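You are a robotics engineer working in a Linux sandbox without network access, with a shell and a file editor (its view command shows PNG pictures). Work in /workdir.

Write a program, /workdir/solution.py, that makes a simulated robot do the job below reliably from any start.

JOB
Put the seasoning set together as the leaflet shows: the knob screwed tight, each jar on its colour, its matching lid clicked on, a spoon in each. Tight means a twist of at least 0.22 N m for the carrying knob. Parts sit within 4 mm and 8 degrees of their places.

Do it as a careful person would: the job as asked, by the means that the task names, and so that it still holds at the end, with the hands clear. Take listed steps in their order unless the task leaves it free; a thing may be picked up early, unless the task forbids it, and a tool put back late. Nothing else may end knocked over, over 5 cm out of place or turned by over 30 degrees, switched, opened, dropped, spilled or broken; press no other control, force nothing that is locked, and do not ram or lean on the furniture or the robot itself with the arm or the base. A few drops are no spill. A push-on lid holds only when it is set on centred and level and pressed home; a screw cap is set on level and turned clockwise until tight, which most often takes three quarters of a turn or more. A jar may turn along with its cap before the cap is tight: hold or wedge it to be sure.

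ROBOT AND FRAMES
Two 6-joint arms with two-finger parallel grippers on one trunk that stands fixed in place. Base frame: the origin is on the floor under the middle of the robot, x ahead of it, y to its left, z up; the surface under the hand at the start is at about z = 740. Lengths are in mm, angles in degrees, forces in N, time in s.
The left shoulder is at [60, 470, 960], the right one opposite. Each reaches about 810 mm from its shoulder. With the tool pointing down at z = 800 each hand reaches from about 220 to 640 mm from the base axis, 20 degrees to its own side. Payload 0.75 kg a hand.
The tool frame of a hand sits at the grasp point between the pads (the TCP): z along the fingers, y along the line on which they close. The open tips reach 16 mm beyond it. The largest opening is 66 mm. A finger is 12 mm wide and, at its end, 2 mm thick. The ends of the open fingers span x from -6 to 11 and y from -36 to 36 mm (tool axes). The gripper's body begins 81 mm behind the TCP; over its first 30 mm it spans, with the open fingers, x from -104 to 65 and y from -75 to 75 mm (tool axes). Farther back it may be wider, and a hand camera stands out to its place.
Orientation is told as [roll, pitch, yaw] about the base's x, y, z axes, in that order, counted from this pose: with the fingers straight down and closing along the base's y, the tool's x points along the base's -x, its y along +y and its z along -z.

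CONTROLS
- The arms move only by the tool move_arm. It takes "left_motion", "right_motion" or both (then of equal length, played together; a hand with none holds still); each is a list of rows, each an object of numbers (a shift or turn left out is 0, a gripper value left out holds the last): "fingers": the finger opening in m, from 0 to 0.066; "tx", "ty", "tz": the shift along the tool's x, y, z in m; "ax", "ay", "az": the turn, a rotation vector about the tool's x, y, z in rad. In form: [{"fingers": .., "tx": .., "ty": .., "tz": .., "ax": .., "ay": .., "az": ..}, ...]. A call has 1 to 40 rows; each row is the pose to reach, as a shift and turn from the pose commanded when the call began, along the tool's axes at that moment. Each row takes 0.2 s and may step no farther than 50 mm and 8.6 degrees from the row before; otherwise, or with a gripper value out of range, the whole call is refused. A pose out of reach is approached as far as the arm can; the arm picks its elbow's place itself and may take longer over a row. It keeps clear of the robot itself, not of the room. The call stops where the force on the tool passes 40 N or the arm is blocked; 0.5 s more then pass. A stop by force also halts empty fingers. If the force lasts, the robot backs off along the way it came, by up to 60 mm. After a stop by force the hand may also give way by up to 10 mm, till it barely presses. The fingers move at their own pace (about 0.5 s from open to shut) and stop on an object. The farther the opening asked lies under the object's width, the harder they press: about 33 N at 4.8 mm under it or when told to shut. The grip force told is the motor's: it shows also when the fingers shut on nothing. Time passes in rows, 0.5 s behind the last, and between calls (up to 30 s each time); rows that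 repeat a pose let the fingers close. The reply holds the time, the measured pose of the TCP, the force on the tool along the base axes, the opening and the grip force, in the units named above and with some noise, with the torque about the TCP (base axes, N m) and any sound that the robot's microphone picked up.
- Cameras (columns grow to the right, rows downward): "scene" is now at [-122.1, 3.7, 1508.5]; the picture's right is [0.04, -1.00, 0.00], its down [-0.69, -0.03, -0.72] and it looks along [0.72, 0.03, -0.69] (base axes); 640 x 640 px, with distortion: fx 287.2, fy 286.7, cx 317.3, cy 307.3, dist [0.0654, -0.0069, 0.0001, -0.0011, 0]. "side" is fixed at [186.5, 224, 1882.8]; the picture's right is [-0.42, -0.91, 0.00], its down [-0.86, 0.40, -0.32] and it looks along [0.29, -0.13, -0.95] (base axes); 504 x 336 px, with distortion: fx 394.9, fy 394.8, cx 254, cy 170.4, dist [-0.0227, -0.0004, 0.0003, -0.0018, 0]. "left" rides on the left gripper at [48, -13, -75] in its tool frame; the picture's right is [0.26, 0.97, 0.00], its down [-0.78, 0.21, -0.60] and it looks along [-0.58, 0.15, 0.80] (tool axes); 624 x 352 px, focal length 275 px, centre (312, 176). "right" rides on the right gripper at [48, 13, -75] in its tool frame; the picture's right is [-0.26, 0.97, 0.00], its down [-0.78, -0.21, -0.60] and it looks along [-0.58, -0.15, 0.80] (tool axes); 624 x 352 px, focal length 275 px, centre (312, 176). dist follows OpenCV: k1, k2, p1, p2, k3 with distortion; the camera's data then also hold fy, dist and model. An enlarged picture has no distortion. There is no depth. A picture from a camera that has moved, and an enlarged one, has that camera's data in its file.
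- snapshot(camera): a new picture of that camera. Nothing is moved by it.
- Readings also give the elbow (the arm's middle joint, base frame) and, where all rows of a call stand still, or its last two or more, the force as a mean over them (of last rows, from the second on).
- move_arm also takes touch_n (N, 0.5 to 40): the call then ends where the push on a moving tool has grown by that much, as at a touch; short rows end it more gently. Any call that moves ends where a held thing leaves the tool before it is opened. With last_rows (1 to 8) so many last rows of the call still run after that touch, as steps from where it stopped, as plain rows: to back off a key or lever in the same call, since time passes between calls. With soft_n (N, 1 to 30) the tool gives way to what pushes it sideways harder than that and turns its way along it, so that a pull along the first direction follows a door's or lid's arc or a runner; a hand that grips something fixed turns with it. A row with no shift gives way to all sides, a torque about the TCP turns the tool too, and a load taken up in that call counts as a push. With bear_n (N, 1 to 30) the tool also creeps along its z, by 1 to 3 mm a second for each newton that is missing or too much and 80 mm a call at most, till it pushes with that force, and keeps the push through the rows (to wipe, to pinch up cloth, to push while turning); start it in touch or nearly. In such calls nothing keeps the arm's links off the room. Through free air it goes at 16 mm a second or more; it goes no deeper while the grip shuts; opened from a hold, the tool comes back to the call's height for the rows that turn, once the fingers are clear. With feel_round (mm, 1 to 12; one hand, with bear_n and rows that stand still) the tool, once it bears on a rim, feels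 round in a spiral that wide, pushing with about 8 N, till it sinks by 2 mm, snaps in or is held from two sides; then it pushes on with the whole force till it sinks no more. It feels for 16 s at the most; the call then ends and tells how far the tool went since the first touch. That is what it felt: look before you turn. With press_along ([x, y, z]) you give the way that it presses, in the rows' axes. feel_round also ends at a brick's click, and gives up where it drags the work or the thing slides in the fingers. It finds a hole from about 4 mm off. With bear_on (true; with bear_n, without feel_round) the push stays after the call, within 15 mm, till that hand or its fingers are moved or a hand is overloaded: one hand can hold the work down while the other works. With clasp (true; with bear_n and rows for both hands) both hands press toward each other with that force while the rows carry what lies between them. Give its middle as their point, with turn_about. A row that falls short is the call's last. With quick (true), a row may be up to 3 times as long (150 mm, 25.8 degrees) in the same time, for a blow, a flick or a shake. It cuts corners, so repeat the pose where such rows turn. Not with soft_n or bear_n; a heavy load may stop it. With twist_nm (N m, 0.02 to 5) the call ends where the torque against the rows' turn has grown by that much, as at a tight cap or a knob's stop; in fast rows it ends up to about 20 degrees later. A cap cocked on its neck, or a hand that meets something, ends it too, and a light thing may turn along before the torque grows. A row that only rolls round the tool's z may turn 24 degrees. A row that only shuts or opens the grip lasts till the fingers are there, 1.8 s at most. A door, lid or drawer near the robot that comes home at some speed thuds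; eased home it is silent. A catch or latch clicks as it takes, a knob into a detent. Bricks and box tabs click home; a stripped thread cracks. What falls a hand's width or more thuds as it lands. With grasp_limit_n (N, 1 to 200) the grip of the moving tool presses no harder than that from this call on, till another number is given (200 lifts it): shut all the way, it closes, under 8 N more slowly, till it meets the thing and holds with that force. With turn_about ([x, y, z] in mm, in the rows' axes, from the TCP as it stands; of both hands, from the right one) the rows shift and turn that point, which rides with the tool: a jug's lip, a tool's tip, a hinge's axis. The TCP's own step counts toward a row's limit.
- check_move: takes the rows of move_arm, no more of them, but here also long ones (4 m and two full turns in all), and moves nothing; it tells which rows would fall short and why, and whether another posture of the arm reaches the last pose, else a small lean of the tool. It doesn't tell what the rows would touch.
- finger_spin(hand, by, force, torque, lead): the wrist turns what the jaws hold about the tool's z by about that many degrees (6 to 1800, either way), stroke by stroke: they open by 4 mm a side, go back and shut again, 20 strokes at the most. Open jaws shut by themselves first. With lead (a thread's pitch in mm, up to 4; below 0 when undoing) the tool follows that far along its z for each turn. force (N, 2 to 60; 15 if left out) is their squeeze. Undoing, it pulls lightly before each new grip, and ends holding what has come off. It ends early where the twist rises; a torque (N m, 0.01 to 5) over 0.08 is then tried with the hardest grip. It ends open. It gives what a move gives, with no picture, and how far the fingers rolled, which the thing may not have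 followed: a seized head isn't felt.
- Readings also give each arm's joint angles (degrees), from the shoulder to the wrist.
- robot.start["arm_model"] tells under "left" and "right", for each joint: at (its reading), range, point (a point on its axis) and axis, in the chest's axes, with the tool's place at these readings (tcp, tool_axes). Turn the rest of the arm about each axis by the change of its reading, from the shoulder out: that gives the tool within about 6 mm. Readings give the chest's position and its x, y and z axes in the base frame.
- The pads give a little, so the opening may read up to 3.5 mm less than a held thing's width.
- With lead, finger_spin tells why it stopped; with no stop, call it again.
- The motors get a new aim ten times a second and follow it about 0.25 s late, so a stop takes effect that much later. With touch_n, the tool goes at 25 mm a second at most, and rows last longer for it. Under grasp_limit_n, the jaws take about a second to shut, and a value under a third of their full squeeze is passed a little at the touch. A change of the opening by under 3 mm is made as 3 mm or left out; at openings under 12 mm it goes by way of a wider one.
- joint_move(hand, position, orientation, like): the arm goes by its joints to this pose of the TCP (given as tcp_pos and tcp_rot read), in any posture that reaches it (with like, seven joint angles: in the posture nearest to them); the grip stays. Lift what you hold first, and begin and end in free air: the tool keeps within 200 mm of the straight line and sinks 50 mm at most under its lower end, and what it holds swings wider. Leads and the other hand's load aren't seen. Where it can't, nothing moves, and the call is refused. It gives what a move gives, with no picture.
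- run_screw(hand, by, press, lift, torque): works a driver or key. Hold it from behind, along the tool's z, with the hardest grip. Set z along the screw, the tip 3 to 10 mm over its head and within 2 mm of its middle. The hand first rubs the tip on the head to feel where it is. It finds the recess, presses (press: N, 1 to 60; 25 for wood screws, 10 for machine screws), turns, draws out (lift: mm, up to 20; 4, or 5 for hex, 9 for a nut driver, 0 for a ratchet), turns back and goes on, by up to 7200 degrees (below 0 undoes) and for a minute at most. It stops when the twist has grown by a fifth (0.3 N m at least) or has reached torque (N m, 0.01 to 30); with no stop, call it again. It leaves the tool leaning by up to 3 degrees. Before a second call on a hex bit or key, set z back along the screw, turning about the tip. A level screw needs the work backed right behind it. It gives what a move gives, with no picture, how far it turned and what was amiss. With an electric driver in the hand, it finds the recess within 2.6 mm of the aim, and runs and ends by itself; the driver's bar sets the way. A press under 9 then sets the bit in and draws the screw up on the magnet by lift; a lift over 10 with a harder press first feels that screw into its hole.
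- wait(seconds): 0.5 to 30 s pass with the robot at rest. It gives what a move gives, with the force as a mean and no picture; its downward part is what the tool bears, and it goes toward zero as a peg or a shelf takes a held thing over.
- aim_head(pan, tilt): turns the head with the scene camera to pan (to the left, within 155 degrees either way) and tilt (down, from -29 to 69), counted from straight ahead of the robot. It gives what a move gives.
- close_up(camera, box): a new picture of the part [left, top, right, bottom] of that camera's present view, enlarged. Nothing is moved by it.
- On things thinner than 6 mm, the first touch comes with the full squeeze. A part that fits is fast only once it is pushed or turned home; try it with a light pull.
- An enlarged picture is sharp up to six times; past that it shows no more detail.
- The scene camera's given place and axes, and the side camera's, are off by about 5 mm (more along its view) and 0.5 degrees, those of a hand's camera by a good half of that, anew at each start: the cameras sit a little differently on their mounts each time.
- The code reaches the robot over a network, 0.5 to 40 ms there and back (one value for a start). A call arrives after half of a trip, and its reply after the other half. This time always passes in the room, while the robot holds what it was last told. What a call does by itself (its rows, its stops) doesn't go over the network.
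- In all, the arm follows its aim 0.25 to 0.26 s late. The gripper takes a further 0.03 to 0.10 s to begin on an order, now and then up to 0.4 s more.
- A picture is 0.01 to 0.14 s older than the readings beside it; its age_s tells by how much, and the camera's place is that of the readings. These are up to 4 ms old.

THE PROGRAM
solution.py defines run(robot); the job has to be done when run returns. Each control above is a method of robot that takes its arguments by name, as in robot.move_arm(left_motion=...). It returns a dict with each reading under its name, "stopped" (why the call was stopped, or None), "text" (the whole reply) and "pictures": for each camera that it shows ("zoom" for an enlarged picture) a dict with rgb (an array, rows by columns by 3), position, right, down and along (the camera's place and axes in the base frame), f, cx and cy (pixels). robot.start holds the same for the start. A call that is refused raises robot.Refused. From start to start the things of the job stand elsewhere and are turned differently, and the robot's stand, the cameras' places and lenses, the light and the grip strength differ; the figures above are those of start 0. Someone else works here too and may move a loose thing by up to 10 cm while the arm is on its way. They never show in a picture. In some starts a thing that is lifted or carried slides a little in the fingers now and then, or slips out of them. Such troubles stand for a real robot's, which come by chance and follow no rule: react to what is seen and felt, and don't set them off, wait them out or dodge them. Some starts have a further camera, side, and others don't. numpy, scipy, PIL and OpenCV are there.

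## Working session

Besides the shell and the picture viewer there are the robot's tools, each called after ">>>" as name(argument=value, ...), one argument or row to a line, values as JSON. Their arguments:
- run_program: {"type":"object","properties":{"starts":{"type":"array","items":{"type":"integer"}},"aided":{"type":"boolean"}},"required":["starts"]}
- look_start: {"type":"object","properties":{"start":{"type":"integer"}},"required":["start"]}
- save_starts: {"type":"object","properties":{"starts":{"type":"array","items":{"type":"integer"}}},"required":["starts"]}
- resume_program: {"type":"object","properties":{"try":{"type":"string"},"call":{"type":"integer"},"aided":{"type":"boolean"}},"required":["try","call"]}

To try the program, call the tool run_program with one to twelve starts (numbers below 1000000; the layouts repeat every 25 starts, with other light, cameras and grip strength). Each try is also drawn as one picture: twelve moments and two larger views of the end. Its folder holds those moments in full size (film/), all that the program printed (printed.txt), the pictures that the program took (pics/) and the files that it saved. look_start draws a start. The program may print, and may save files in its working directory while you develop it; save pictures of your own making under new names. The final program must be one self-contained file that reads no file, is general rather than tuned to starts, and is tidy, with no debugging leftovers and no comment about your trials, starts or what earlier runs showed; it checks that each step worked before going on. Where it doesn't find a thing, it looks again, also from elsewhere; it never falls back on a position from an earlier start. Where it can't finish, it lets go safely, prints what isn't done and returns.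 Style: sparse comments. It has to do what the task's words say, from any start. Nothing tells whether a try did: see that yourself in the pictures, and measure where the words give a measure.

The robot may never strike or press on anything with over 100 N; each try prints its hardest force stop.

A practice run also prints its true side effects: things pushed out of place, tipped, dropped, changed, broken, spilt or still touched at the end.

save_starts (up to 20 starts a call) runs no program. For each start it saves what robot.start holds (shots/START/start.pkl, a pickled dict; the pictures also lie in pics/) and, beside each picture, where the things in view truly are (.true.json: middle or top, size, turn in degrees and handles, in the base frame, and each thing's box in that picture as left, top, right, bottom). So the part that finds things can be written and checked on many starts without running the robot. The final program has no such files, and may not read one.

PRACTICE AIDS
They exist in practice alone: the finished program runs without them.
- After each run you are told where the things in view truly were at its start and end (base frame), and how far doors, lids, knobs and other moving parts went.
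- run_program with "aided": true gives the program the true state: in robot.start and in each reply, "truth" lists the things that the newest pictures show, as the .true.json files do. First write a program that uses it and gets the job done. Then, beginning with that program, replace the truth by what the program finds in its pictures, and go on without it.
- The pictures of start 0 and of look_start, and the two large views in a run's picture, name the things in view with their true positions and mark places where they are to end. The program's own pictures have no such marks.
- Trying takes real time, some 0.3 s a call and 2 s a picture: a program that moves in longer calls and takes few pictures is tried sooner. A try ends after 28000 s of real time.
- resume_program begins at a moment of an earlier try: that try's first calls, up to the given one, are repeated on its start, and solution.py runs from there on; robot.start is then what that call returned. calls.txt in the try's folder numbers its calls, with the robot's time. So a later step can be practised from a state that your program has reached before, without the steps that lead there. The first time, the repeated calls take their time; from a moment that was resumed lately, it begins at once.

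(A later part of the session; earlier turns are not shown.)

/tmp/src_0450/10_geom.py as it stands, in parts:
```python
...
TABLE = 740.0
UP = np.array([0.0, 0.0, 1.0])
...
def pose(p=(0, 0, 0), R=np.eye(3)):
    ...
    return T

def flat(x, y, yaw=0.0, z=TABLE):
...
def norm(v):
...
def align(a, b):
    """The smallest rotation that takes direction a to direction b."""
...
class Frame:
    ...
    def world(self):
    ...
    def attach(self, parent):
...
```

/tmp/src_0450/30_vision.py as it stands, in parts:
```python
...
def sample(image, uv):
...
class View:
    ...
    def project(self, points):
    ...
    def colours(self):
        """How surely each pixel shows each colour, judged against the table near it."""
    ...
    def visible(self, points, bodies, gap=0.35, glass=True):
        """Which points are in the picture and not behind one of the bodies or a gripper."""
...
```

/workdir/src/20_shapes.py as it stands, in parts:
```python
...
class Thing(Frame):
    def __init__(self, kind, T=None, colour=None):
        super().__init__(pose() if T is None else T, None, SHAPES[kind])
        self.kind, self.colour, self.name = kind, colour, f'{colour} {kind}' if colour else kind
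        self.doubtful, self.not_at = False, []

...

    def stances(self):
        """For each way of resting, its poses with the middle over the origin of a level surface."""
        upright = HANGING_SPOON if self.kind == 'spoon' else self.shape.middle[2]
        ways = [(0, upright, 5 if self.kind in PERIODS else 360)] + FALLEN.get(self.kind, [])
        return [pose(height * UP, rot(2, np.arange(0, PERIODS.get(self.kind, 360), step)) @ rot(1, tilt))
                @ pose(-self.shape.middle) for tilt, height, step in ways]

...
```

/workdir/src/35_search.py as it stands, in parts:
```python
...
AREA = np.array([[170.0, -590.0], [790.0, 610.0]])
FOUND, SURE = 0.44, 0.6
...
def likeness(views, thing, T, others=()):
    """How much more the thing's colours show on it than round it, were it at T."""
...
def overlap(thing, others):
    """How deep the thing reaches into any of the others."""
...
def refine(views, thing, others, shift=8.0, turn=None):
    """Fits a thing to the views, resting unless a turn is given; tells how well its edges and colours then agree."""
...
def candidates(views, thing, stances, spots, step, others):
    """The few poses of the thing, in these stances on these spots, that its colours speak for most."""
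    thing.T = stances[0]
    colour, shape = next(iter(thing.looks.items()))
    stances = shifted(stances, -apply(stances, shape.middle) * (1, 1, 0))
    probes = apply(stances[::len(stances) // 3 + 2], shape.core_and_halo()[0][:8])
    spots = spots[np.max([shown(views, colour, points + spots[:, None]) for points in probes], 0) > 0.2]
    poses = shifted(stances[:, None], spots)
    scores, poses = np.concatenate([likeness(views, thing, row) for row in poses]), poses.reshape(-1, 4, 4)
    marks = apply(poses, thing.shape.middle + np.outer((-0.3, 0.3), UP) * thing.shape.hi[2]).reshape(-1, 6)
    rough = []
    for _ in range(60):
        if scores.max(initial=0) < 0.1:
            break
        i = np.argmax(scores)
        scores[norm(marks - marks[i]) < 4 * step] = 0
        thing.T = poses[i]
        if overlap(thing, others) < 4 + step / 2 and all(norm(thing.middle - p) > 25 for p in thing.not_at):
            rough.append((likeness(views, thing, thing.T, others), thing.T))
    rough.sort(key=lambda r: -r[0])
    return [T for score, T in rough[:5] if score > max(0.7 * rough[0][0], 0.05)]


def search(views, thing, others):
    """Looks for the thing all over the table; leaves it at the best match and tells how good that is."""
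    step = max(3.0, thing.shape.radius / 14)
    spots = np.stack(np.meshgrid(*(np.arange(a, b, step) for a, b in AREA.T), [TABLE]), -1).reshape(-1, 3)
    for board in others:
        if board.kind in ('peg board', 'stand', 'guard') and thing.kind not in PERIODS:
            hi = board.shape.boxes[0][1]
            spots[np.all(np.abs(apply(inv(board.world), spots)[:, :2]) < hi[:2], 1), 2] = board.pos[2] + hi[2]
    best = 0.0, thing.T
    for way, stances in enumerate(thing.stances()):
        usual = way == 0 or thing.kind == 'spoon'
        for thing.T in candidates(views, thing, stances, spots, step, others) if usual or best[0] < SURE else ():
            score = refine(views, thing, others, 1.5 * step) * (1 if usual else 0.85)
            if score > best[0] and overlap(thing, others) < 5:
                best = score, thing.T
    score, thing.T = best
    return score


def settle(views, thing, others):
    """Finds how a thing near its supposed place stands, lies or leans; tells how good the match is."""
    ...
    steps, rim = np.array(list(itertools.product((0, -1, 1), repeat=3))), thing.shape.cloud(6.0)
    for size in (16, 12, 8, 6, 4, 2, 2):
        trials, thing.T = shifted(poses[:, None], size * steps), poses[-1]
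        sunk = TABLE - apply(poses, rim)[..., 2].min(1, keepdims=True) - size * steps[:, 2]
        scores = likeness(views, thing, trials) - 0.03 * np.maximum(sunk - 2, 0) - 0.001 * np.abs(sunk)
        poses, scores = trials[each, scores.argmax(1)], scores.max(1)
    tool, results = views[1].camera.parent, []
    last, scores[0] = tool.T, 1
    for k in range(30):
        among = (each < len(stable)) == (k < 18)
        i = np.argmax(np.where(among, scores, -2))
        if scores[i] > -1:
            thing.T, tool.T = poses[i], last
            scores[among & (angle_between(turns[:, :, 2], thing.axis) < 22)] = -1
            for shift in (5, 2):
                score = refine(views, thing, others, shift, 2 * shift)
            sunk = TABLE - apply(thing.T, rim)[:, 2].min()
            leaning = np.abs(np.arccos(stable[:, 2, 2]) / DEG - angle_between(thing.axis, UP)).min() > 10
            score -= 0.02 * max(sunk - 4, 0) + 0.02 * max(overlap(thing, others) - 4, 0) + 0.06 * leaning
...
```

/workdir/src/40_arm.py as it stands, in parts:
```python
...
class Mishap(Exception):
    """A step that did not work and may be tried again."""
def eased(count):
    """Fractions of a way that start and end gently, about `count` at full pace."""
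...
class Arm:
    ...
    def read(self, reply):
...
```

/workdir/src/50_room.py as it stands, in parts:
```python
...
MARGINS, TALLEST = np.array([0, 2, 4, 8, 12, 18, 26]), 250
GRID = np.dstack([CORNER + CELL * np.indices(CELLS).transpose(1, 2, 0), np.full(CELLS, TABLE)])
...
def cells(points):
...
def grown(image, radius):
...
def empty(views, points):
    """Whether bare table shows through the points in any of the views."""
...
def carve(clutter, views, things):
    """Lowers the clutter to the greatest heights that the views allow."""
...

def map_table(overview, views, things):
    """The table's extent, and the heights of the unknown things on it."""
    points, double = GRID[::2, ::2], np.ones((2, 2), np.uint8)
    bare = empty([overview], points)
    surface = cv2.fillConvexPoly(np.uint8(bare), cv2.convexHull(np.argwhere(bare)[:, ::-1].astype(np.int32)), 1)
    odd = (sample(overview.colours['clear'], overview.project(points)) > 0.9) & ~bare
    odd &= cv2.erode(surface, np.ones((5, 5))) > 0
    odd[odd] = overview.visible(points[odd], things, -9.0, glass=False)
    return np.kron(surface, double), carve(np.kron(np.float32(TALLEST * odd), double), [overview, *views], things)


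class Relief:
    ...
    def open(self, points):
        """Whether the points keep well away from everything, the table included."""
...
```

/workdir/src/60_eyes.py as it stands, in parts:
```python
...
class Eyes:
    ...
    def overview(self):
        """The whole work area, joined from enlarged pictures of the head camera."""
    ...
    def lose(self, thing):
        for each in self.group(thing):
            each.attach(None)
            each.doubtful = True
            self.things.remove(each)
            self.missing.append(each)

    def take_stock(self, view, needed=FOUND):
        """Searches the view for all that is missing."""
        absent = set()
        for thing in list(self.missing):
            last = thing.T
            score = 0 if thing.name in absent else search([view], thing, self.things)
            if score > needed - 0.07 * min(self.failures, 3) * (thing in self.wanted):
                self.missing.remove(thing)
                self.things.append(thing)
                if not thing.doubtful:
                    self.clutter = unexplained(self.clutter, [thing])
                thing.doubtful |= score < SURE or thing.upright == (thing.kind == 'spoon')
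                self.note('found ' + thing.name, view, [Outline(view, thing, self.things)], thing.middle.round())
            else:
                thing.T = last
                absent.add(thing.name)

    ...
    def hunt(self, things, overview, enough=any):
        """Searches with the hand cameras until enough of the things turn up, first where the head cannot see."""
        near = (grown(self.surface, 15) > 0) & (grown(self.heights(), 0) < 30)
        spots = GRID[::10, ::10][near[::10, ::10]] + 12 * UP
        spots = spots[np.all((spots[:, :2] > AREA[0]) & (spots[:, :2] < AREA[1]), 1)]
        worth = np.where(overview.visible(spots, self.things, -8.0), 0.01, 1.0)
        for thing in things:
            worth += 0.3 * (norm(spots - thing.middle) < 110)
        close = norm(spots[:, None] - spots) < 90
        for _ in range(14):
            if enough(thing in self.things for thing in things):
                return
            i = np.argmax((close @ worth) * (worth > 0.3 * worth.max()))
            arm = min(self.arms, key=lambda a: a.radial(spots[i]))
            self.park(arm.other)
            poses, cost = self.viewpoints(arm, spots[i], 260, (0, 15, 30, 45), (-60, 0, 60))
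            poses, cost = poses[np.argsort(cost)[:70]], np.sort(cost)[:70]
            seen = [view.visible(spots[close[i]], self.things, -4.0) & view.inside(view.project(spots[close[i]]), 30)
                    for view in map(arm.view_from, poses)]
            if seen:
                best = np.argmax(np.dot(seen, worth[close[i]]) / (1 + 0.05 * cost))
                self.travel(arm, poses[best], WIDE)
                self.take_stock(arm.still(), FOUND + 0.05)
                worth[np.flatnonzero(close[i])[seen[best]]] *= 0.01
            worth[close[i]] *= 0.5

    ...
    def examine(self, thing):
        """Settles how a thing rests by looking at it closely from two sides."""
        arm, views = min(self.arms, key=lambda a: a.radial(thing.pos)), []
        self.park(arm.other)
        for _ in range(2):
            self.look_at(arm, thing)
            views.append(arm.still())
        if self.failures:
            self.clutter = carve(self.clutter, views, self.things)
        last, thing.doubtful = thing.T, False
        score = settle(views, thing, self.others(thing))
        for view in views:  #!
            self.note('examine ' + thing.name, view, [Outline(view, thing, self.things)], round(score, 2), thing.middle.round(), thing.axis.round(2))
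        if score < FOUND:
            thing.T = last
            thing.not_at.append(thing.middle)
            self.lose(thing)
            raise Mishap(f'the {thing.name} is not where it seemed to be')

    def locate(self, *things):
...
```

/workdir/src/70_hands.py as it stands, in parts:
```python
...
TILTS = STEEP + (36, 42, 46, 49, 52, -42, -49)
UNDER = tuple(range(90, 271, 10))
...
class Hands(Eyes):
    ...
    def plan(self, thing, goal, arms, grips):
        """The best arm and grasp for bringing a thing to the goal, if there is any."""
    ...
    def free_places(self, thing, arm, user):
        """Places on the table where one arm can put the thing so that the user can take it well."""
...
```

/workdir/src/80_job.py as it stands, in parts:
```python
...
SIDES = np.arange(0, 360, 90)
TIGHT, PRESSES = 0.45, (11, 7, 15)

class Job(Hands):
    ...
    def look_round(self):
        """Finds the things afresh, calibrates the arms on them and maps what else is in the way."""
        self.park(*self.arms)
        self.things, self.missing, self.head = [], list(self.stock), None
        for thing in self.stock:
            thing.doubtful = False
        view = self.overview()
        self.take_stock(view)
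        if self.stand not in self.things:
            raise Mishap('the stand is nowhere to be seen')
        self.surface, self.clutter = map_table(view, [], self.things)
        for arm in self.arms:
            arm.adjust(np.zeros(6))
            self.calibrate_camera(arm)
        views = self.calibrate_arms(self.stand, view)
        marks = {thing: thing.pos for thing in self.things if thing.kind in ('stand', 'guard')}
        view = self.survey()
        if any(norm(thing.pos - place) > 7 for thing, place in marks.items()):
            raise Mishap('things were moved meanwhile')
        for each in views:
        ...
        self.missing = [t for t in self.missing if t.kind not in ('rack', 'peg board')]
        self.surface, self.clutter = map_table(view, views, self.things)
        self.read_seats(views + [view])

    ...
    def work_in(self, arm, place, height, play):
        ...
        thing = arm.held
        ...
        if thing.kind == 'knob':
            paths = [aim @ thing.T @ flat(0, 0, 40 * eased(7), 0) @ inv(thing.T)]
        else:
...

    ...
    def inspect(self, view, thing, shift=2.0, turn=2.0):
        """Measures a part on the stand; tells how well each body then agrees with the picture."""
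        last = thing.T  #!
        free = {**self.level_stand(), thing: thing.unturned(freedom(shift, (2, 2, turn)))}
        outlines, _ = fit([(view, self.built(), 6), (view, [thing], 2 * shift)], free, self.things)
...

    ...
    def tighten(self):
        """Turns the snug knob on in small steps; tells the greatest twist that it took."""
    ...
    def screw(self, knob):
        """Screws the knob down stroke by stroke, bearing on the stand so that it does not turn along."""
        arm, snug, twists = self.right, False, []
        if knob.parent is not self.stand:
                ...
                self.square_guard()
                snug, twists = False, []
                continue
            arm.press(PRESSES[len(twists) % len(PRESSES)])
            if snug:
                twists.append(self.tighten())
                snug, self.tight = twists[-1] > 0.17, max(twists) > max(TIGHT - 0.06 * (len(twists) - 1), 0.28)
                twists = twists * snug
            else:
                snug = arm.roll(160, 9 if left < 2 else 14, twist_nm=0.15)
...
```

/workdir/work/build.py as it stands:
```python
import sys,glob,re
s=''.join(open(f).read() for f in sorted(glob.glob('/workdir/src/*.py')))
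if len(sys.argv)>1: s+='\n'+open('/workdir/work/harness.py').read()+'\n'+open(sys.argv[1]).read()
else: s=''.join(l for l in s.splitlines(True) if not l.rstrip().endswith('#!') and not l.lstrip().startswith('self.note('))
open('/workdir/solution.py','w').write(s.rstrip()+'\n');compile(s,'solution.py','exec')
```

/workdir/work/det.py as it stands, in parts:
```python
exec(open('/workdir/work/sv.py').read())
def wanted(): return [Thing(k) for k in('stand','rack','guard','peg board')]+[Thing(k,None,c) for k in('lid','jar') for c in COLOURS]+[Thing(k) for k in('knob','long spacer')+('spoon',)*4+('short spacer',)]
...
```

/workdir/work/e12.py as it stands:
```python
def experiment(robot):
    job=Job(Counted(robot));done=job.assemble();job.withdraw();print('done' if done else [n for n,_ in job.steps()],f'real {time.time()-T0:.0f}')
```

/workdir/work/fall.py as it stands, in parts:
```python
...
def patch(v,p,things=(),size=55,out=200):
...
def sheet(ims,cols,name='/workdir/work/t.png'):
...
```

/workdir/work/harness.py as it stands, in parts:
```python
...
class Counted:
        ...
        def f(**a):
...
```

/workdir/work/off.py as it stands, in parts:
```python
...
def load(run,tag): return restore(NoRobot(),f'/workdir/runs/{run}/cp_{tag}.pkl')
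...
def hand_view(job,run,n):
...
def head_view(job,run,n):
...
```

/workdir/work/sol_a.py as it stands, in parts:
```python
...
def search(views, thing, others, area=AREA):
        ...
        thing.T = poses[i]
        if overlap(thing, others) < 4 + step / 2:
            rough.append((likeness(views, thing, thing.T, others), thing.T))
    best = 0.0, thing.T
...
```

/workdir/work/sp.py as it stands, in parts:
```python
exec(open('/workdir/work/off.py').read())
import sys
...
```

```bash
cd /workdir; cat > /tmp/ed3.py <<'E'
import sys;sys.path.insert(0,'/workdir/work');from sub import *
sub('src/80_job.py','''                twists.append(self.tighten())
                snug, self.tight = twists[-1] > 0.17, max(twists) > max(TIGHT - 0.06 * (len(twists) - 1), 0.28)
                twists = twists * snug
''','''                twist = self.tighten()
                snug, self.tight = twist > 0.2, twist > max(TIGHT - 0.05 * tries, 0.28)
                tries += snug
''')
sub('src/80_job.py',"arm, snug, twists = self.right, False, []","arm, snug, tries = self.right, False, 0")
sub('src/80_job.py',"snug, twists = False, []","snug = False")
sub('src/80_job.py',"PRESSES[len(twists) % len(PRESSES)]","PRESSES[tries % len(PRESSES)]")
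sub('src/80_job.py',"TIGHT, PRESSES = 0.45,","TIGHT, PRESSES = 0.43,")
sub('src/80_job.py',"flat(0, 0, 40 * eased(7), 0)","flat(0, 0, 20 * np.sin(np.pi * eased(9)), 0)")

# surface first
sub('src/50_room.py','''def map_table(overview, views, things):
    """The table's extent, and the heights of the unknown things on it."""
    points, double = GRID[::2, ::2], np.ones((2, 2), np.uint8)
    bare = empty([overview], points)
    surface = cv2.fillConvexPoly(np.uint8(bare), cv2.convexHull(np.argwhere(bare)[:, ::-1].astype(np.int32)), 1)
    odd = (sample(overview.colours['clear'], overview.project(points)) > 0.9) & ~bare
    odd &= cv2.erode(surface, np.ones((5, 5))) > 0
    odd[odd] = overview.visible(points[odd], things, -9.0, glass=False)
    return np.kron(surface, double), carve(np.kron(np.float32(TALLEST * odd), double), [overview, *views], things)
''','''def table_top(overview):
    bare = empty([overview], GRID)
    return cv2.fillConvexPoly(np.uint8(bare), cv2.convexHull(np.argwhere(bare)[:, ::-1].astype(np.int32)), 1)


def map_clutter(overview, views, things):
    """The heights of the unknown things on the table."""
    points = GRID[::2, ::2]
    odd = (sample(overview.colours['clear'], overview.project(points)) > 0.9) & ~empty([overview], points)
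    odd &= cv2.erode(table_top(overview)[::2, ::2], np.ones((5, 5))) > 0
    odd[odd] = overview.visible(points[odd], things, -9.0, glass=False)
    return carve(np.kron(np.float32(TALLEST * odd), np.ones((2, 2), np.float32)), [overview, *views], things)
''')
sub('src/80_job.py','''        view = self.overview()
        self.take_stock(view)
''','''        view = self.overview()
        self.surface = table_top(view)
        self.take_stock(view)
''')
sub('src/80_job.py',"self.surface, self.clutter = map_table(view, [], self.things)","self.clutter = map_clutter(view, [], self.things)")
sub('src/80_job.py',"self.surface, self.clutter = map_table(view, views, self.things)","self.surface, self.clutter = table_top(view), map_clutter(view, views, self.things)")
sub('src/80_job.py',"            thing.doubtful = False\n        view","            thing.doubtful, thing.lost_at, thing.not_at = False, None, []\n        view")
sub('src/35_search.py','''def search(views, thing, others):
    """Looks for the thing all over the table; leaves it at the best match and tells how good that is."""
    step = max(3.0, thing.shape.radius / 14)
    spots = np.stack(np.meshgrid(*(np.arange(a, b, step) for a, b in AREA.T), [TABLE]), -1).reshape(-1, 3)
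''','''def search(views, thing, others, surface):
    """Looks for the thing all over the table; leaves it at the best match and tells how good that is."""
    step = max(3.0, thing.shape.radius / 14)
    spots = np.stack(np.meshgrid(*(np.arange(a, b, step) for a, b in AREA.T), [TABLE]), -1).reshape(-1, 3)
    spots = spots[grown(surface, 12)[cells(spots)] > 0]
''')
sub('src/35_search.py','''score = refine(views, thing, others, 1.5 * step) * (1 if usual else 0.85)''','''score = refine(views, thing, others, 1.5 * step) * (1 if usual else 0.85) * thing.odds()''')
sub('src/35_search.py','''        if overlap(thing, others) < 4 + step / 2 and all(norm(thing.middle - p) > 25 for p in thing.not_at):
            rough.append((likeness(views, thing, thing.T, others), thing.T))''','''        if overlap(thing, others) < 4 + step / 2:
            rough.append((likeness(views, thing, thing.T, others) * thing.odds(), thing.T))''')
sub('src/20_shapes.py',"self.doubtful, self.not_at = False, []","self.doubtful, self.lost_at, self.not_at = False, None, []")
sub('src/20_shapes.py','''    def stances(self):''','''    def odds(self):
        """How believable its place is, given where it was lost and where a close look did not bear it out."""
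        far = 0 if self.lost_at is None else norm((self.middle - self.lost_at)[:2])
        return np.interp(far, (150, 400), (1, 0.8)) * np.prod([w for p, w in self.not_at if norm(self.middle - p) < 25])

    def stances(self):''')
sub('src/60_eyes.py',"search([view], thing, self.things)","search([view], thing, self.things, self.surface)")
sub('src/60_eyes.py','''            each.attach(None)
            each.doubtful = True
''','''            each.attach(None)
            if not each.doubtful:
                each.doubtful, each.lost_at, each.not_at = True, each.middle, []
''')
sub('src/60_eyes.py','''        last, thing.doubtful = thing.T, False
        score''','''        last = thing.T
        score''')
sub('src/60_eyes.py','''        if score < FOUND:
            thing.T = last
            thing.not_at.append(thing.middle)
            self.lose(thing)
            raise Mishap(f'the {thing.name} is not where it seemed to be')
''','''        if score < FOUND - 0.03 * min(self.failures, 3):
            thing.T = last
            thing.not_at.append((thing.middle, max(score, 0) / SURE))
            self.lose(thing)
            raise Mishap(f'the {thing.name} is not where it seemed to be')
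        thing.doubtful = False
''')
sub('src/60_eyes.py',"worth += 0.3 * (norm(spots - thing.middle) < 110)","if thing.lost_at is not None:\n                worth += 0.3 * (norm((spots - thing.lost_at)[:, :2]) < 110)")
sub('src/35_search.py','''    for k in range(30):
        among = (each < len(stable)) == (k < 18)
        i''','''    for k in range(70):
        if k >= 30 and max(r[0] for r in results) > SURE:
            break
        among = (each < len(stable)) == (k < 18)
        i''')
E
python3 /tmp/ed3.py; grep -n "map_table\|search(" work/*.py | cut -c1-140; cat work/det.py
```

```text
work/carve.py:12:            if search([v],t,things)>FOUND: things.append(t)
work/carve.py:15:            if search([v],t,things)>FOUND: things.append(t)
work/det.py:6:        sc=search([v],t,F)
work/det2.py:4:    st=Thing('stand');search([v],st,[]);e0=(st.pos-D['stand'][:3,3])[:2]
work/det2.py:16:        if search([v],t,F)>.43: F.append(t)
work/det2.py:24:            t=Thing('spoon');sc=search([x],t,O2)
work/e13.py:46:        return _search(views,thing,others,area)
work/sol_a.py:641:def search(views, thing, others, area=AREA):
work/sol_a.py:1097:            if thing.name not in absent and search([view], thing, self.things) > needed:
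work/sp.py:10:            t=Thing(k);search([v],t,T+extra);extra.append(t)
work/sp.py:11:        sc=map_table(v,[],T+extra);pickle.dump(([(t.kind,t.T) for t in T+extra if t.kind in('spoon','rack','peg board')],sc),o
exec(open('/workdir/work/sv.py').read())
def wanted(): return [Thing(k) for k in('stand','rack','guard','peg board')]+[Thing(k,None,c) for k in('lid','jar') for c in COLOURS]+[Thing(k) for k in('knob','long spacer')+('spoon',)*4+('short spacer',)]
for s in map(int,sys.argv[1:]):
    D=survey(s);v=scene(D);T=true_things(D);F=[];t0=time.time();line=[]
    for t in wanted():
        sc=search([v],t,F)
        c=[o for o in T if o.name==t.name];e=''
        if c:
            o=min(c,key=lambda o:norm(o.middle-t.middle));d=norm(o.middle-t.middle);a=angle_between(o.axis,t.axis)
            if t.kind.endswith('spacer'): a=min(a,180-a)
            if d>4 or a>6: e=f'!{d:.0f}/{a:.0f}'
        line.append(f'{sc*100:.0f}{e}')
        if sc>.3: F.append(t)
    print(s,' '.join(line),f'{time.time()-t0:.0f}s',flush=True)
    save(f'/tmp/det{s}.png',overlay(v,F)[:,250:-250])
```

```bash
cd /workdir; sed -i 's/for t in job.spoons+list(job.parts.values()): t.__dict__.pop(.looks.,0);/for t in job.spoons+list(job.parts.values()): t.__dict__.pop("looks",0);t.__dict__.setdefault("lost_at",None);t.not_at=[x for x in t.__dict__.get("not_at",[]) if len(x)==2];/' work/harness.py; cat > /tmp/a1.py <<'E'
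exec(open('/workdir/work/off.py').read())
run='033_start25';job=load(run,'rec3');th=job.parts['short spacer']
views=[hand_view(job,run,n) for n in (228,230)]
th.T=flat(350,-244);t=time.time()
print(settle(views,th,job.things),th.middle,th.axis,time.time()-t)
ims=[patch(v,th.middle,[th],30,300) for v in views]
job=load(run,'moving_the_stand');th=job.parts['short spacer'];th.lost_at=np.array([340,-297,790.])
import glob
print([f[-12:] for f in sorted(glob.glob(f'/workdir/runs/{run}/pics/2[12]*.png'))],len(job.tiles))
v=head_view(job,run,220);t=time.time();s=table_top(v);print(time.time()-t,(s!=job.surface).sum())
print(search([v],th,job.things,s),th.middle,th.axis)
ims.append(patch(v,np.array([349,-244,753.]),[th],50,300))
sheet(ims,3)
E
python3 /tmp/a1.py
```

```text
0.5110291854037359 [ 351.51 -241.77  752.94] [ 0.54 -0.53  0.65] 3.144730567932129
['210_zoom.png', '211_zoom.png', '212_zoom.png', '14_right.png', '16_right.png', '219_zoom.png', '220_zoom.png', '221_zoom.png', '222_zoom.png', '223_zoom.png', '224_zoom.png', '225_zoom.png', '226_zoom.png', '28_right.png'] 8Traceback (most recent call last):
  File "/tmp/a1.py", line 10, in <module>
    v=head_view(job,run,220);t=time.time();s=table_top(v);print(time.time()-t,(s!=job.surface).sum())
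  File "<string>", line 15, in head_view
  File "<string>", line 9, in picture
IndexError: list index out of range
```

View /workdir/work/t.png

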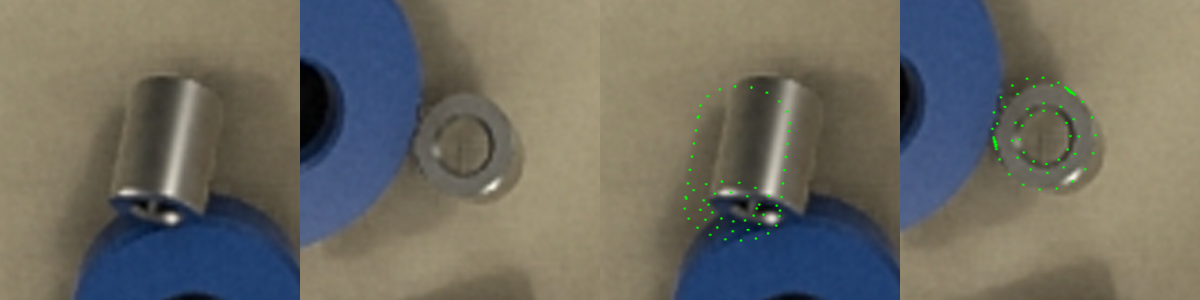

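```bash
cd /workdir; sed -i 's/head_view(job,run,220)/head_view(job,run,219)/' /tmp/a1.py; cat >> /tmp/a1.py <<'E'
th.T=pose((351.5,-241.8,752.9),align(UP,(0.54,-0.53,0.65)))@pose(-th.shape.middle);job.things.append(th);job.missing.remove(th);th.doubtful=False
for f in (0,2,4):
    job.failures=f
    for arm in job.arms:
        g=job.free_places(th,arm,job.right);p=job.plan(th,g,[arm],{th.kind:TILTS})
        print(f,arm.side,p and (round(p.cost,1),(th.world@p.grasp)[:3,2]))
    p=job.plan(th,None,job.arms,{th.kind+' foot':UNDER});print(p and p.cost)
E
python3 /tmp/a1.py
```

```text
0.5110291854037359 [ 351.51 -241.77  752.94] [ 0.54 -0.53  0.65] 2.9864280223846436
['210_zoom.png', '211_zoom.png', '212_zoom.png', '14_right.png', '16_right.png', '219_zoom.png', '220_zoom.png', '221_zoom.png', '222_zoom.png', '223_zoom.png', '224_zoom.png', '225_zoom.png', '226_zoom.png', '28_right.png'] 8
0.42804932594299316 816
0.3561054097545684 [ 350.33 -243.76  748.52] [ 0.93 -0.38  0.  ]
0 left None
0 right (np.float64(9.0), array([ 0.02,  0.22, -0.98]))
9.03683270465687
2 left None
2 right (np.float64(7.8), array([ 0.06,  0.29, -0.95]))
10.613955590178394
4 left None
4 right (np.float64(7.5), array([ 0.12,  0.26, -0.96]))
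10.14714213418848
```

View /workdir/work/t.png

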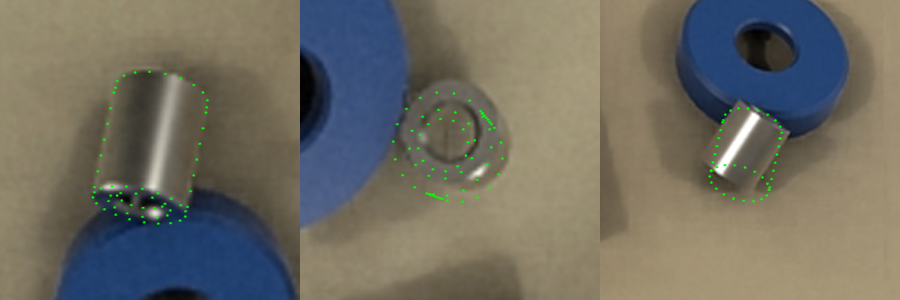

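```bash
cd /workdir; python3 - <<'E'
import sys;sys.path.insert(0,'/workdir/work');from sub import *
sub('src/60_eyes.py',"needed - 0.07 * min(self.failures, 3) * (thing in self.wanted)","needed - (0.1 + 0.04 * min(self.failures, 2)) * (thing in self.wanted)")
E
python3 work/build.py work/e12.py
```

```text
(no output)
```

>>> run_program(
  starts=[28,29,31,32,33,35],
  aided=true,
)

```text
start 28: the program ran to its end; ended at 1236 s after 805 calls; force stops 0; side effects: none; picture: runs/036_start28/film.png
truly, at the start (base frame, mm): seasoning stand base middle [470.0, 38.0, 815.0], turned -84.0 degrees; short spacer middle [347.0, 465.0, 751.0], turned -56.0 degrees; jar guard middle [462.0, 276.0, 754.0], turned -85.0 degrees; long spacer middle [282.0, 193.0, 783.0], turned 16.0 degrees; red spoon jar middle [428.0, -166.0, 775.0], turned -153.0 degrees; stopper spoon middle [341.0, 272.0, 755.0], turned 120.0 degrees; yellow spoon jar middle [665.0, -281.0, 775.0], turned 39.0 degrees; stopper spoon middle [441.0, 496.0, 756.0], turned -122.0 degrees; green spoon jar middle [288.0, -230.0, 775.0], turned 127.0 degrees; stopper spoon middle [293.0, 383.0, 755.0], turned 0.0 degrees; blue spoon jar middle [624.0, -34.0, 775.0], turned 109.0 degrees; stopper spoon middle [616.0, 262.0, 755.0], turned 165.0 degrees; carrying knob middle [626.0, 136.0, 756.0], turned 15.0 degrees; red jar lid middle [602.0, -122.0, 747.0], turned -65.0 degrees; yellow jar lid middle [332.0, -327.0, 747.0], turned -48.0 degrees; green jar lid middle [307.0, 125.0, 747.0], turned -1.0 degrees
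truly, at the end (base frame, mm): seasoning stand base middle [368.0, -122.0, 815.0], turned -114.0 degrees; short spacer middle [368.0, -122.0, 769.0], turned -136.0 degrees; jar guard middle [368.0, -121.0, 794.0], turned 155.0 degrees; long spacer middle [368.0, -122.0, 843.0], turned -22.0 degrees; red spoon jar middle [347.0, -64.0, 788.0], turned -71.0 degrees; stopper spoon middle [311.0, -142.0, 813.0], turned -46.0 degrees; yellow spoon jar middle [312.0, -142.0, 788.0], turned 82.0 degrees; stopper spoon middle [390.0, -180.0, 813.0], turned -12.0 degrees; green spoon jar middle [389.0, -179.0, 788.0], turned 141.0 degrees; stopper spoon middle [347.0, -64.0, 813.0], turned 11.0 degrees; blue spoon jar middle [426.0, -100.0, 788.0], turned 153.0 degrees; stopper spoon middle [426.0, -101.0, 813.0], turned -30.0 degrees; carrying knob middle [368.0, -122.0, 894.0], turned -29.0 degrees; red jar lid middle [347.0, -64.0, 821.0], turned -178.0 degrees; yellow jar lid middle [312.0, -142.0, 821.0], turned -27.0 degrees; green jar lid middle [389.0, -179.0, 821.0], turned 35.0 degrees
Trouble with short spacer: the short spacer is not where it was.
  [115] done real 1235

start 29: the program ran to its end; ended at 991 s after 633 calls; force stops 0; side effects: cruet spoon is still touched; picture: runs/036_start29/film.png
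truly, at the start (base frame, mm): seasoning stand base middle [480.0, -90.0, 815.0], turned -90.0 degrees; short spacer middle [460.0, 190.0, 751.0], turned 69.0 degrees; jar guard middle [595.0, 115.0, 754.0], turned 165.0 degrees; long spacer middle [337.0, -138.0, 775.0], turned -130.0 degrees; red spoon jar middle [653.0, -273.0, 775.0], turned -83.0 degrees; stopper spoon middle [372.0, 110.0, 755.0], turned 37.0 degrees; yellow spoon jar middle [607.0, -446.0, 775.0], turned -14.0 degrees; stopper spoon middle [432.0, 37.0, 755.0], turned -151.0 degrees; green spoon jar middle [382.0, -500.0, 775.0], turned 92.0 degrees; stopper spoon middle [421.0, 121.0, 756.0], turned -168.0 degrees; blue spoon jar middle [543.0, -268.0, 775.0], turned -23.0 degrees; stopper spoon middle [395.0, 358.0, 755.0], turned -154.0 degrees; carrying knob middle [311.0, 0.0, 756.0], turned -66.0 degrees; red jar lid middle [363.0, -263.0, 747.0], turned 134.0 degrees; yellow jar lid middle [368.0, -375.0, 747.0], turned -135.0 degrees; green jar lid middle [634.0, -145.0, 747.0], turned -116.0 degrees
truly, at the end (base frame, mm): seasoning stand base middle [392.0, -125.0, 815.0], turned -51.0 degrees; short spacer middle [392.0, -125.0, 769.0], turned 29.0 degrees; jar guard middle [391.0, -125.0, 794.0], turned 128.0 degrees; long spacer middle [391.0, -125.0, 843.0], turned -153.0 degrees; red spoon jar middle [331.0, -117.0, 788.0], turned -62.0 degrees; stopper spoon middle [372.0, 110.0, 755.0], turned 37.0 degrees; yellow spoon jar middle [384.0, -185.0, 788.0], turned 55.0 degrees; stopper spoon middle [432.0, 37.0, 755.0], turned -151.0 degrees; green spoon jar middle [452.0, -131.0, 788.0], turned -115.0 degrees; stopper spoon middle [421.0, 121.0, 756.0], turned -168.0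 degrees; blue spoon jar middle [397.0, -64.0, 788.0], turned -104.0 degrees; stopper spoon middle [341.0, -112.0, 895.0], turned -83.0 degrees; carrying knob middle [392.0, -125.0, 894.0], turned -163.0 degrees; red jar lid middle [331.0, -117.0, 821.0], turned 120.0 degrees; yellow jar lid middle [384.0, -185.0, 821.0], turned -111.0 degrees; green jar lid middle [452.0, -131.0, 821.0], turned -23.0 degrees
[123] STOP stopped in row 1 (left hand): the held thing left the tool; the commanded pose is now the 
Trouble with short spacer: the left arm did not get through: stopped in row 1 (left hand): the held thing left the tool; the commanded pose is now the measured one.
  [124] Trouble with green lid: the green lid cannot be taken where it is.
  [523] Trouble with green lid: the green lid cannot be taken where it is.
  [539] Trouble with spoon in the red jar: the spoon or the stand does not look as it should.
  [632] Trouble with spoon in the red jar: there is no room to put the spoon down.
  [633] Trouble with spoon in the red jar: there is no room to put the spoon down.
  [633] Trouble with spoon in the red jar: there is no room to put the spoon down.
  [633] Trouble with spoon in the red jar: there is no room to put the spoon down.
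  [633] Trouble with spoon in the red jar: there is no room to put the spoon down.
  [633] Trouble with spoon in the red jar: there is no room to put the spoon down.
  [633]   [633]   [633] ['spoon in the red jar', 'spoon in the yellow jar', 'spoon in the green jar', 'spoon in the blue jar'] real 1055

start 31: the program ran to its end; ended at 1310 s after 847 calls; force stops 2, the hardest at 52 N; side effects: none; picture: runs/036_start31/film.png
truly, at the start (base frame, mm): seasoning stand base middle [386.0, 18.0, 815.0], turned -99.0 degrees; short spacer middle [302.0, 465.0, 751.0], turned -164.0 degrees; jar guard middle [434.0, 224.0, 754.0], turned -92.0 degrees; long spacer middle [262.0, -26.0, 775.0], turned -119.0 degrees; red spoon jar middle [563.0, -55.0, 775.0], turned -53.0 degrees; stopper spoon middle [618.0, 374.0, 756.0], turned 32.0 degrees; yellow spoon jar middle [359.0, -125.0, 775.0], turned -168.0 degrees; stopper spoon middle [400.0, 481.0, 755.0], turned -115.0 degrees; green spoon jar middle [210.0, -210.0, 775.0], turned -173.0 degrees; stopper spoon middle [578.0, 267.0, 756.0], turned -161.0 degrees; blue spoon jar middle [422.0, -259.0, 775.0], turned -114.0 degrees; stopper spoon middle [489.0, 466.0, 756.0], turned 81.0 degrees; carrying knob middle [510.0, -130.0, 756.0], turned 150.0 degrees; red jar lid middle [307.0, -264.0, 747.0], turned -65.0 degrees; yellow jar lid middle [394.0, -354.0, 747.0], turned -2.0 degrees; green jar lid middle [295.0, -383.0, 747.0], turned -95.0 degrees
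truly, at the end (base frame, mm): seasoning stand base middle [378.0, -106.0, 815.0], turned -114.0 degrees; jar guard middle [377.0, -106.0, 794.0], turned 155.0 degrees; long spacer middle [378.0, -106.0, 843.0], turned -82.0 degrees; red spoon jar middle [357.0, -48.0, 788.0], turned -107.0 degrees; stopper spoon middle [399.0, -165.0, 813.0], turned 104.0 degrees; yellow spoon jar middle [321.0, -128.0, 788.0], turned -169.0 degrees; stopper spoon middle [356.0, -48.0, 813.0], turned 80.0 degrees; green spoon jar middle [399.0, -164.0, 788.0], turned 120.0 degrees; stopper spoon middle [436.0, -85.0, 813.0], turned -47.0 degrees; blue spoon jar middle [436.0, -84.0, 788.0], turned -18.0 degrees; stopper spoon middle [321.0, -128.0, 813.0], turned -41.0 degrees; carrying knob middle [378.0, -106.0, 894.0], turned 99.0 degrees; red jar lid middle [357.0, -48.0, 821.0], turned 84.0 degrees; yellow jar lid middle [321.0, -128.0, 821.0], turned 19.0 degrees; green jar lid middle [399.0, -164.0, 821.0], turned -38.0 degrees; blue jar lid middle [436.0, -84.0, 821.0], turned 71.0 degrees
Trouble with short spacer: the fingers missed the short spacer.
  [156] Trouble with short spacer: the right arm did not arrive.
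  [158] [195] STOP stopped in row 7 (right hand): the force on the tool passed its limit at 40 N (the reading
Trouble with short spacer: the right arm did not get through: stopped in row 7 (right hand): the force on the tool passed its limit at 40 N (the readings are from after the stop); the commanded pose is now the measured one.
  [196] [233] STOP stopped in row 7 (right hand): the force on the tool passed its limit at 52 N (the reading
Trouble with short spacer: the right arm did not get through: stopped in row 7 (right hand): the force on the tool passed its limit at 52 N (the readings are from after the stop); the commanded pose is now the measured one.
  [234] done real 1298

start 32: the program ran to its end; ended at 1309 s after 873 calls; force stops 1, the hardest at 40 N; side effects: none; picture: runs/036_start32/film.png
truly, at the start (base frame, mm): seasoning stand base middle [541.0, -167.0, 815.0], turned 179.0 degrees; short spacer middle [417.0, 76.0, 751.0], turned -129.0 degrees; jar guard middle [537.0, 108.0, 754.0], turned -90.0 degrees; long spacer middle [293.0, 235.0, 775.0], turned 143.0 degrees; red spoon jar middle [437.0, -425.0, 775.0], turned 81.0 degrees; stopper spoon middle [294.0, 154.0, 755.0], turned -158.0 degrees; yellow spoon jar middle [339.0, -345.0, 775.0], turned 81.0 degrees; stopper spoon middle [352.0, 260.0, 755.0], turned 150.0 degrees; green spoon jar middle [548.0, -344.0, 775.0], turned -166.0 degrees; stopper spoon middle [392.0, 369.0, 756.0], turned -20.0 degrees; blue spoon jar middle [679.0, -149.0, 775.0], turned 116.0 degrees; stopper spoon middle [680.0, 160.0, 755.0], turned 26.0 degrees; carrying knob middle [392.0, -96.0, 756.0], turned 154.0 degrees; red jar lid middle [399.0, -223.0, 747.0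], turned -47.0 degrees; yellow jar lid middle [425.0, -318.0, 747.0], turned -41.0 degrees; green jar lid middle [657.0, -329.0, 747.0], turned -171.0 degrees
truly, at the end (base frame, mm): seasoning stand base middle [390.0, -101.0, 815.0], turned -177.0 degrees; short spacer middle [390.0, -101.0, 769.0], turned -127.0 degrees; jar guard middle [390.0, -100.0, 794.0], turned -178.0 degrees; long spacer middle [390.0, -101.0, 843.0], turned -111.0 degrees; red spoon jar middle [433.0, -55.0, 788.0], turned -31.0 degrees; stopper spoon middle [349.0, -147.0, 813.0], turned -57.0 degrees; yellow spoon jar middle [345.0, -61.0, 788.0], turned 48.0 degrees; stopper spoon middle [346.0, -61.0, 813.0], turned 38.0 degrees; green spoon jar middle [349.0, -147.0, 788.0], turned -123.0 degrees; stopper spoon middle [433.0, -56.0, 813.0], turned 123.0 degrees; blue spoon jar middle [435.0, -142.0, 788.0], turned -61.0 degrees; stopper spoon middle [435.0, -142.0, 813.0], turned -44.0 degrees; carrying knob middle [390.0, -101.0, 894.0], turned 164.0 degrees; red jar lid middle [433.0, -55.0, 821.0], turned 78.0 degrees; yellow jar lid middle [345.0, -61.0, 821.0], turned 21.0 degrees; green jar lid middle [349.0, -147.0, 821.0], turned -138.0 degrees
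Trouble with moving the stand: the red lid is not where it was.
  [68] Trouble with yellow jar: the yellow jar is not in the hand.
  [415] Trouble with green jar: the fingers missed the green jar.
  [465] [573] STOP stopped in row 3 (right hand): the force on the tool passed its limit at 40 N (the reading
Trouble with red lid: the red lid does not snap on.
  [574] done real 1309

start 33: the program ran to its end; ended at 1225 s after 774 calls; force stops 0; side effects: none; picture: runs/036_start33/film.png
truly, at the start (base frame, mm): seasoning stand base middle [534.0, -43.0, 815.0], turned -93.0 degrees; short spacer middle [307.0, 229.0, 751.0], turned 87.0 degrees; jar guard middle [493.0, 160.0, 754.0], turned -84.0 degrees; long spacer middle [327.0, -96.0, 775.0], turned -121.0 degrees; red spoon jar middle [352.0, -322.0, 775.0], turned -100.0 degrees; stopper spoon middle [618.0, 94.0, 756.0], turned -117.0 degrees; yellow spoon jar middle [598.0, -397.0, 775.0], turned -88.0 degrees; stopper spoon middle [633.0, 416.0, 755.0], turned 143.0 degrees; green spoon jar middle [670.0, -189.0, 775.0], turned -72.0 degrees; stopper spoon middle [497.0, 395.0, 756.0], turned 92.0 degrees; blue spoon jar middle [451.0, -325.0, 775.0], turned -145.0 degrees; stopper spoon middle [584.0, 288.0, 755.0], turned 152.0 degrees; carrying knob middle [375.0, 12.0, 756.0], turned 130.0 degrees; red jar lid middle [617.0, -307.0, 747.0], turned 122.0 degrees; yellow jar lid middle [415.0, -442.0, 747.0], turned 117.0 degrees; green jar lid middle [572.0, -203.0, 747.0], turned 130.0 degrees
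truly, at the end (base frame, mm): seasoning stand base middle [396.0, -114.0, 815.0], turned -82.0 degrees; jar guard middle [397.0, -115.0, 794.0], turned -173.0 degrees; long spacer middle [397.0, -115.0, 843.0], turned -121.0 degrees; red spoon jar middle [348.0, -77.0, 788.0], turned -136.0 degrees; stopper spoon middle [434.0, -66.0, 813.0], turned -29.0 degrees; yellow spoon jar middle [361.0, -162.0, 788.0], turned -49.0 degrees; stopper spoon middle [445.0, -151.0, 813.0], turned -2.0 degrees; green spoon jar middle [445.0, -151.0, 788.0], turned 19.0 degrees; stopper spoon middle [348.0, -78.0, 813.0], turned 1.0 degrees; blue spoon jar middle [433.0, -66.0, 788.0], turned 104.0 degrees; stopper spoon middle [360.0, -162.0, 813.0], turned 6.0 degrees; carrying knob middle [396.0, -114.0, 894.0], turned 93.0 degrees; red jar lid middle [348.0, -77.0, 821.0], turned 70.0 degrees; yellow jar lid middle [361.0, -162.0, 821.0], turned -9.0 degrees; green jar lid middle [445.0, -151.0, 821.0], turned -154.0 degrees; blue jar lid middle [433.0, -66.0, 821.0], turned -52.0 degrees
Trouble with finding the stand: the things do not look right from the left hand.
  [30] done real 1195

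start 35: the program ran to its end; ended at 1146 s after 750 calls; force stops 0; side effects: none; picture: runs/036_start35/film.png
truly, at the start (base frame, mm): seasoning stand base middle [547.0, -180.0, 815.0], turned 175.0 degrees; short spacer middle [361.0, 280.0, 751.0], turned 54.0 degrees; jar guard middle [470.0, 128.0, 754.0], turned -90.0 degrees; long spacer middle [411.0, -139.0, 775.0], turned 100.0 degrees; red spoon jar middle [507.0, -350.0, 775.0], turned -21.0 degrees; stopper spoon middle [349.0, 214.0, 756.0], turned -48.0 degrees; yellow spoon jar middle [379.0, -212.0, 775.0], turned 148.0 degrees; stopper spoon middle [338.0, 115.0, 755.0], turned 145.0 degrees; green spoon jar middle [308.0, -317.0, 775.0], turned 34.0 degrees; stopper spoon middle [593.0, 334.0, 755.0], turned 108.0 degrees; blue spoon jar middle [601.0, -417.0, 775.0], turned 155.0 degrees; stopper spoon middle [635.0, 47.0, 756.0], turned 177.0 degrees; carrying knob middle [368.0, -51.0, 756.0], turned 2.0 degrees; red jar lid middle [290.0, -478.0, 747.0], turned -85.0 degrees; yellow jar lid middle [680.0, -337.0, 747.0], turned -174.0 degrees; green jar lid middle [493.0, -430.0, 747.0], turned 81.0 degrees
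truly, at the end (base frame, mm): seasoning stand base middle [373.0, -109.0, 815.0], turned 160.0 degrees; short spacer middle [373.0, -109.0, 769.0], turned 26.0 degrees; jar guard middle [373.0, -109.0, 794.0], turned -111.0 degrees; long spacer middle [373.0, -109.0, 843.0], turned 111.0 degrees; red spoon jar middle [429.0, -83.0, 788.0], turned 131.0 degrees; stopper spoon middle [429.0, -83.0, 813.0], turned -50.0 degrees; yellow spoon jar middle [348.0, -53.0, 788.0], turned -120.0 degrees; stopper spoon middle [348.0, -53.0, 813.0], turned -24.0 degrees; green spoon jar middle [317.0, -133.0, 788.0], turned 52.0 degrees; stopper spoon middle [318.0, -133.0, 813.0], turned 2.0 degrees; blue spoon jar middle [399.0, -165.0, 788.0], turned -114.0 degrees; stopper spoon middle [399.0, -165.0, 813.0], turned -32.0 degrees; carrying knob middle [373.0, -109.0, 894.0], turned -42.0 degrees; red jar lid middle [429.0, -83.0, 821.0], turned -111.0 degrees; yellow jar lid middle [348.0, -53.0, 821.0], turned 164.0 degrees; green jar lid middle [317.0, -133.0, 821.0], turned 122.0 degrees
done real 1152
```

```bash
cd /workdir; awk '/== yellow_lid/,0' runs/036_start29/log.txt | grep -vE "stage|press|inspect|measure (green|blue)" | cut -c1-170 | head -70
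```

```text
== yellow_lid call 523 t=817.5 real=897 incalls=768
[523] fetch green lid None
** FAILED Mishap('the green lid cannot be taken where it is')
** recover
== rec2 call 523 t=817.5 real=897 incalls=768
[537] examine green lid 0.78 0.88 [ 635. -138.  747.] [0. 0. 1.]
[537] examine green lid 0.53 0.88 [ 635. -138.  747.] [0. 0. 1.]
[537] fetch green lid ('right', 8.0, array([ 0.37,  0.29, -0.88]))
[539] sight green lid 0.91 [-0.3 -0.5 -1. ]
[539] fetch green lid None
** FAILED Mishap('the green lid cannot be taken where it is')
** recover
== rec3 call 539 t=843.7 real=920 incalls=786
[552] examine green lid 0.65 0.85 [ 636. -138.  747.] [0. 0. 1.]
[552] examine green lid 0.29 0.85 [ 636. -138.  747.] [0. 0. 1.]
[552] fetch green lid ('right', 5.6, array([ 0.43,  0.18, -0.88]))
[554] sight green lid 0.91 [-1.5 -0.7 -0.7]
[556] sight green lid 0.94 [ 1.   0.  -0.6]
[559] gripped green lid 51.1 [ 1.2 -1.1  1.4]
[561] hold green lid 0.9 [-0.2 -0.2 -0.5 -0.1 -0.2  0. ]
[563] hold green lid 0.84 [-0.5 -0.2  0.2 -0.2  0.3 -0. ]
[572] in [-0.1 -0.3  0.9]
[573] SOUND snap
== green_lid call 577 t=893.8 real=970 incalls=830
[577] fetch blue lid ('right', 5.6, array([-0.17,  0.04, -0.98]))
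[580] sight blue lid 0.71 [ 0.3  0.1 -0. ]
[582] sight blue lid 0.8 [-0.3 -0.1 -0.2]
[585] gripped blue lid 51.1 [-0.2  0.2 -1. ]
[587] hold blue lid 0.92 [ 0.5 -0.2  0.3 -0.4 -0.9  0. ]
[589] hold blue lid 0.89 [-0.2  0.1  0.3  0.2  0.9 -0. ]
[598] in [0.9 0.1 1. ]
[599] SOUND snap
== blue_lid call 603 t=938.4 real=1012 incalls=869
[603] fetch spoon None
[603] for handover left stem 1.6 [-0.04 -0.19 -0.98]
[606] sight spoon 0.61 [-1.4 -4.8 -0.4]
[610] gripped spoon 2.7 [-0.  -0.   0.6]
[612] hold spoon 0.31 [ 1.5  0.3  0.1  0.1  1.6 -0. ]
[612] handover spoon 6.1 [[-0.0, -0.57, -0.82], [420.0, 60.0, 1060.0]] [ 0.5   0.71 -0.49] [-0.  0. -1.]
[614] hold spoon 0.34 [-1.   0.1  0.5 -0.1  1.4  0. ]
[617] take spoon 0.54 0.0 0.5 [ 0.4 -0.5 10.5  0.  -0.2 -0.2]
[619] take spoon 0.53 0.0 0.44 [ 0.8 -0.8 11.3  0.2 -0.4 -0.3]
[622] gripped spoon 16.8 [-0.2 -0.2  0.8]
[627] hold spoon 0.5 [ 0.9 -0.4  1.6 -0.2  0.1  0. ]
[629] hold spoon 0.48 [ 1.5 -0.1  1.7 -0.  -0.8  0. ]
[632] measure spoon 0.56 0.86 0.79 0.76 0.6 0.0 0.81 0.86 0.5 0.93 0.88 0.89 0.49 [ 0.8 -0.2  1.5  0.2  0.3 -0.6]
[632] measure spoon 0.31 0.77 0.87 0.64 0.71 0.8 0.73 0.83 0.77 0.84 0.66 0.84 0.19 [ 0.8 -0.2  1.5  0.2  0.3 -0.6]
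** FAILED Mishap('the spoon or the stand does not look as it should')
** recover
== rec4 call 632 t=985.4 real=1050 incalls=903
** FAILED Mishap('there is no room to put the spoon down')
** recover
== rec5 call 633 t=990.9 real=1054 incalls=907
** FAILED Mishap('there is no room to put the spoon down')
** recover
== rec6 call 633 t=990.9 real=1054 incalls=907
** FAILED Mishap('there is no room to put the spoon down')
** recover
== rec7 call 633 t=990.9 real=1054 incalls=907
** FAILED Mishap('there is no room to put the spoon down')
** recover
== rec8 call 633 t=990.9 real=1054 incalls=907
** FAILED Mishap('there is no room to put the spoon down')
** recover
== rec9 call 633 t=990.9 real=1055 incalls=907
** FAILED Mishap('there is no room to put the spoon down')
** recover
== rec10 call 633 t=990.9 real=1055 incalls=907
** recover
== rec11 call 633 t=990.9 real=1055 incalls=907
```

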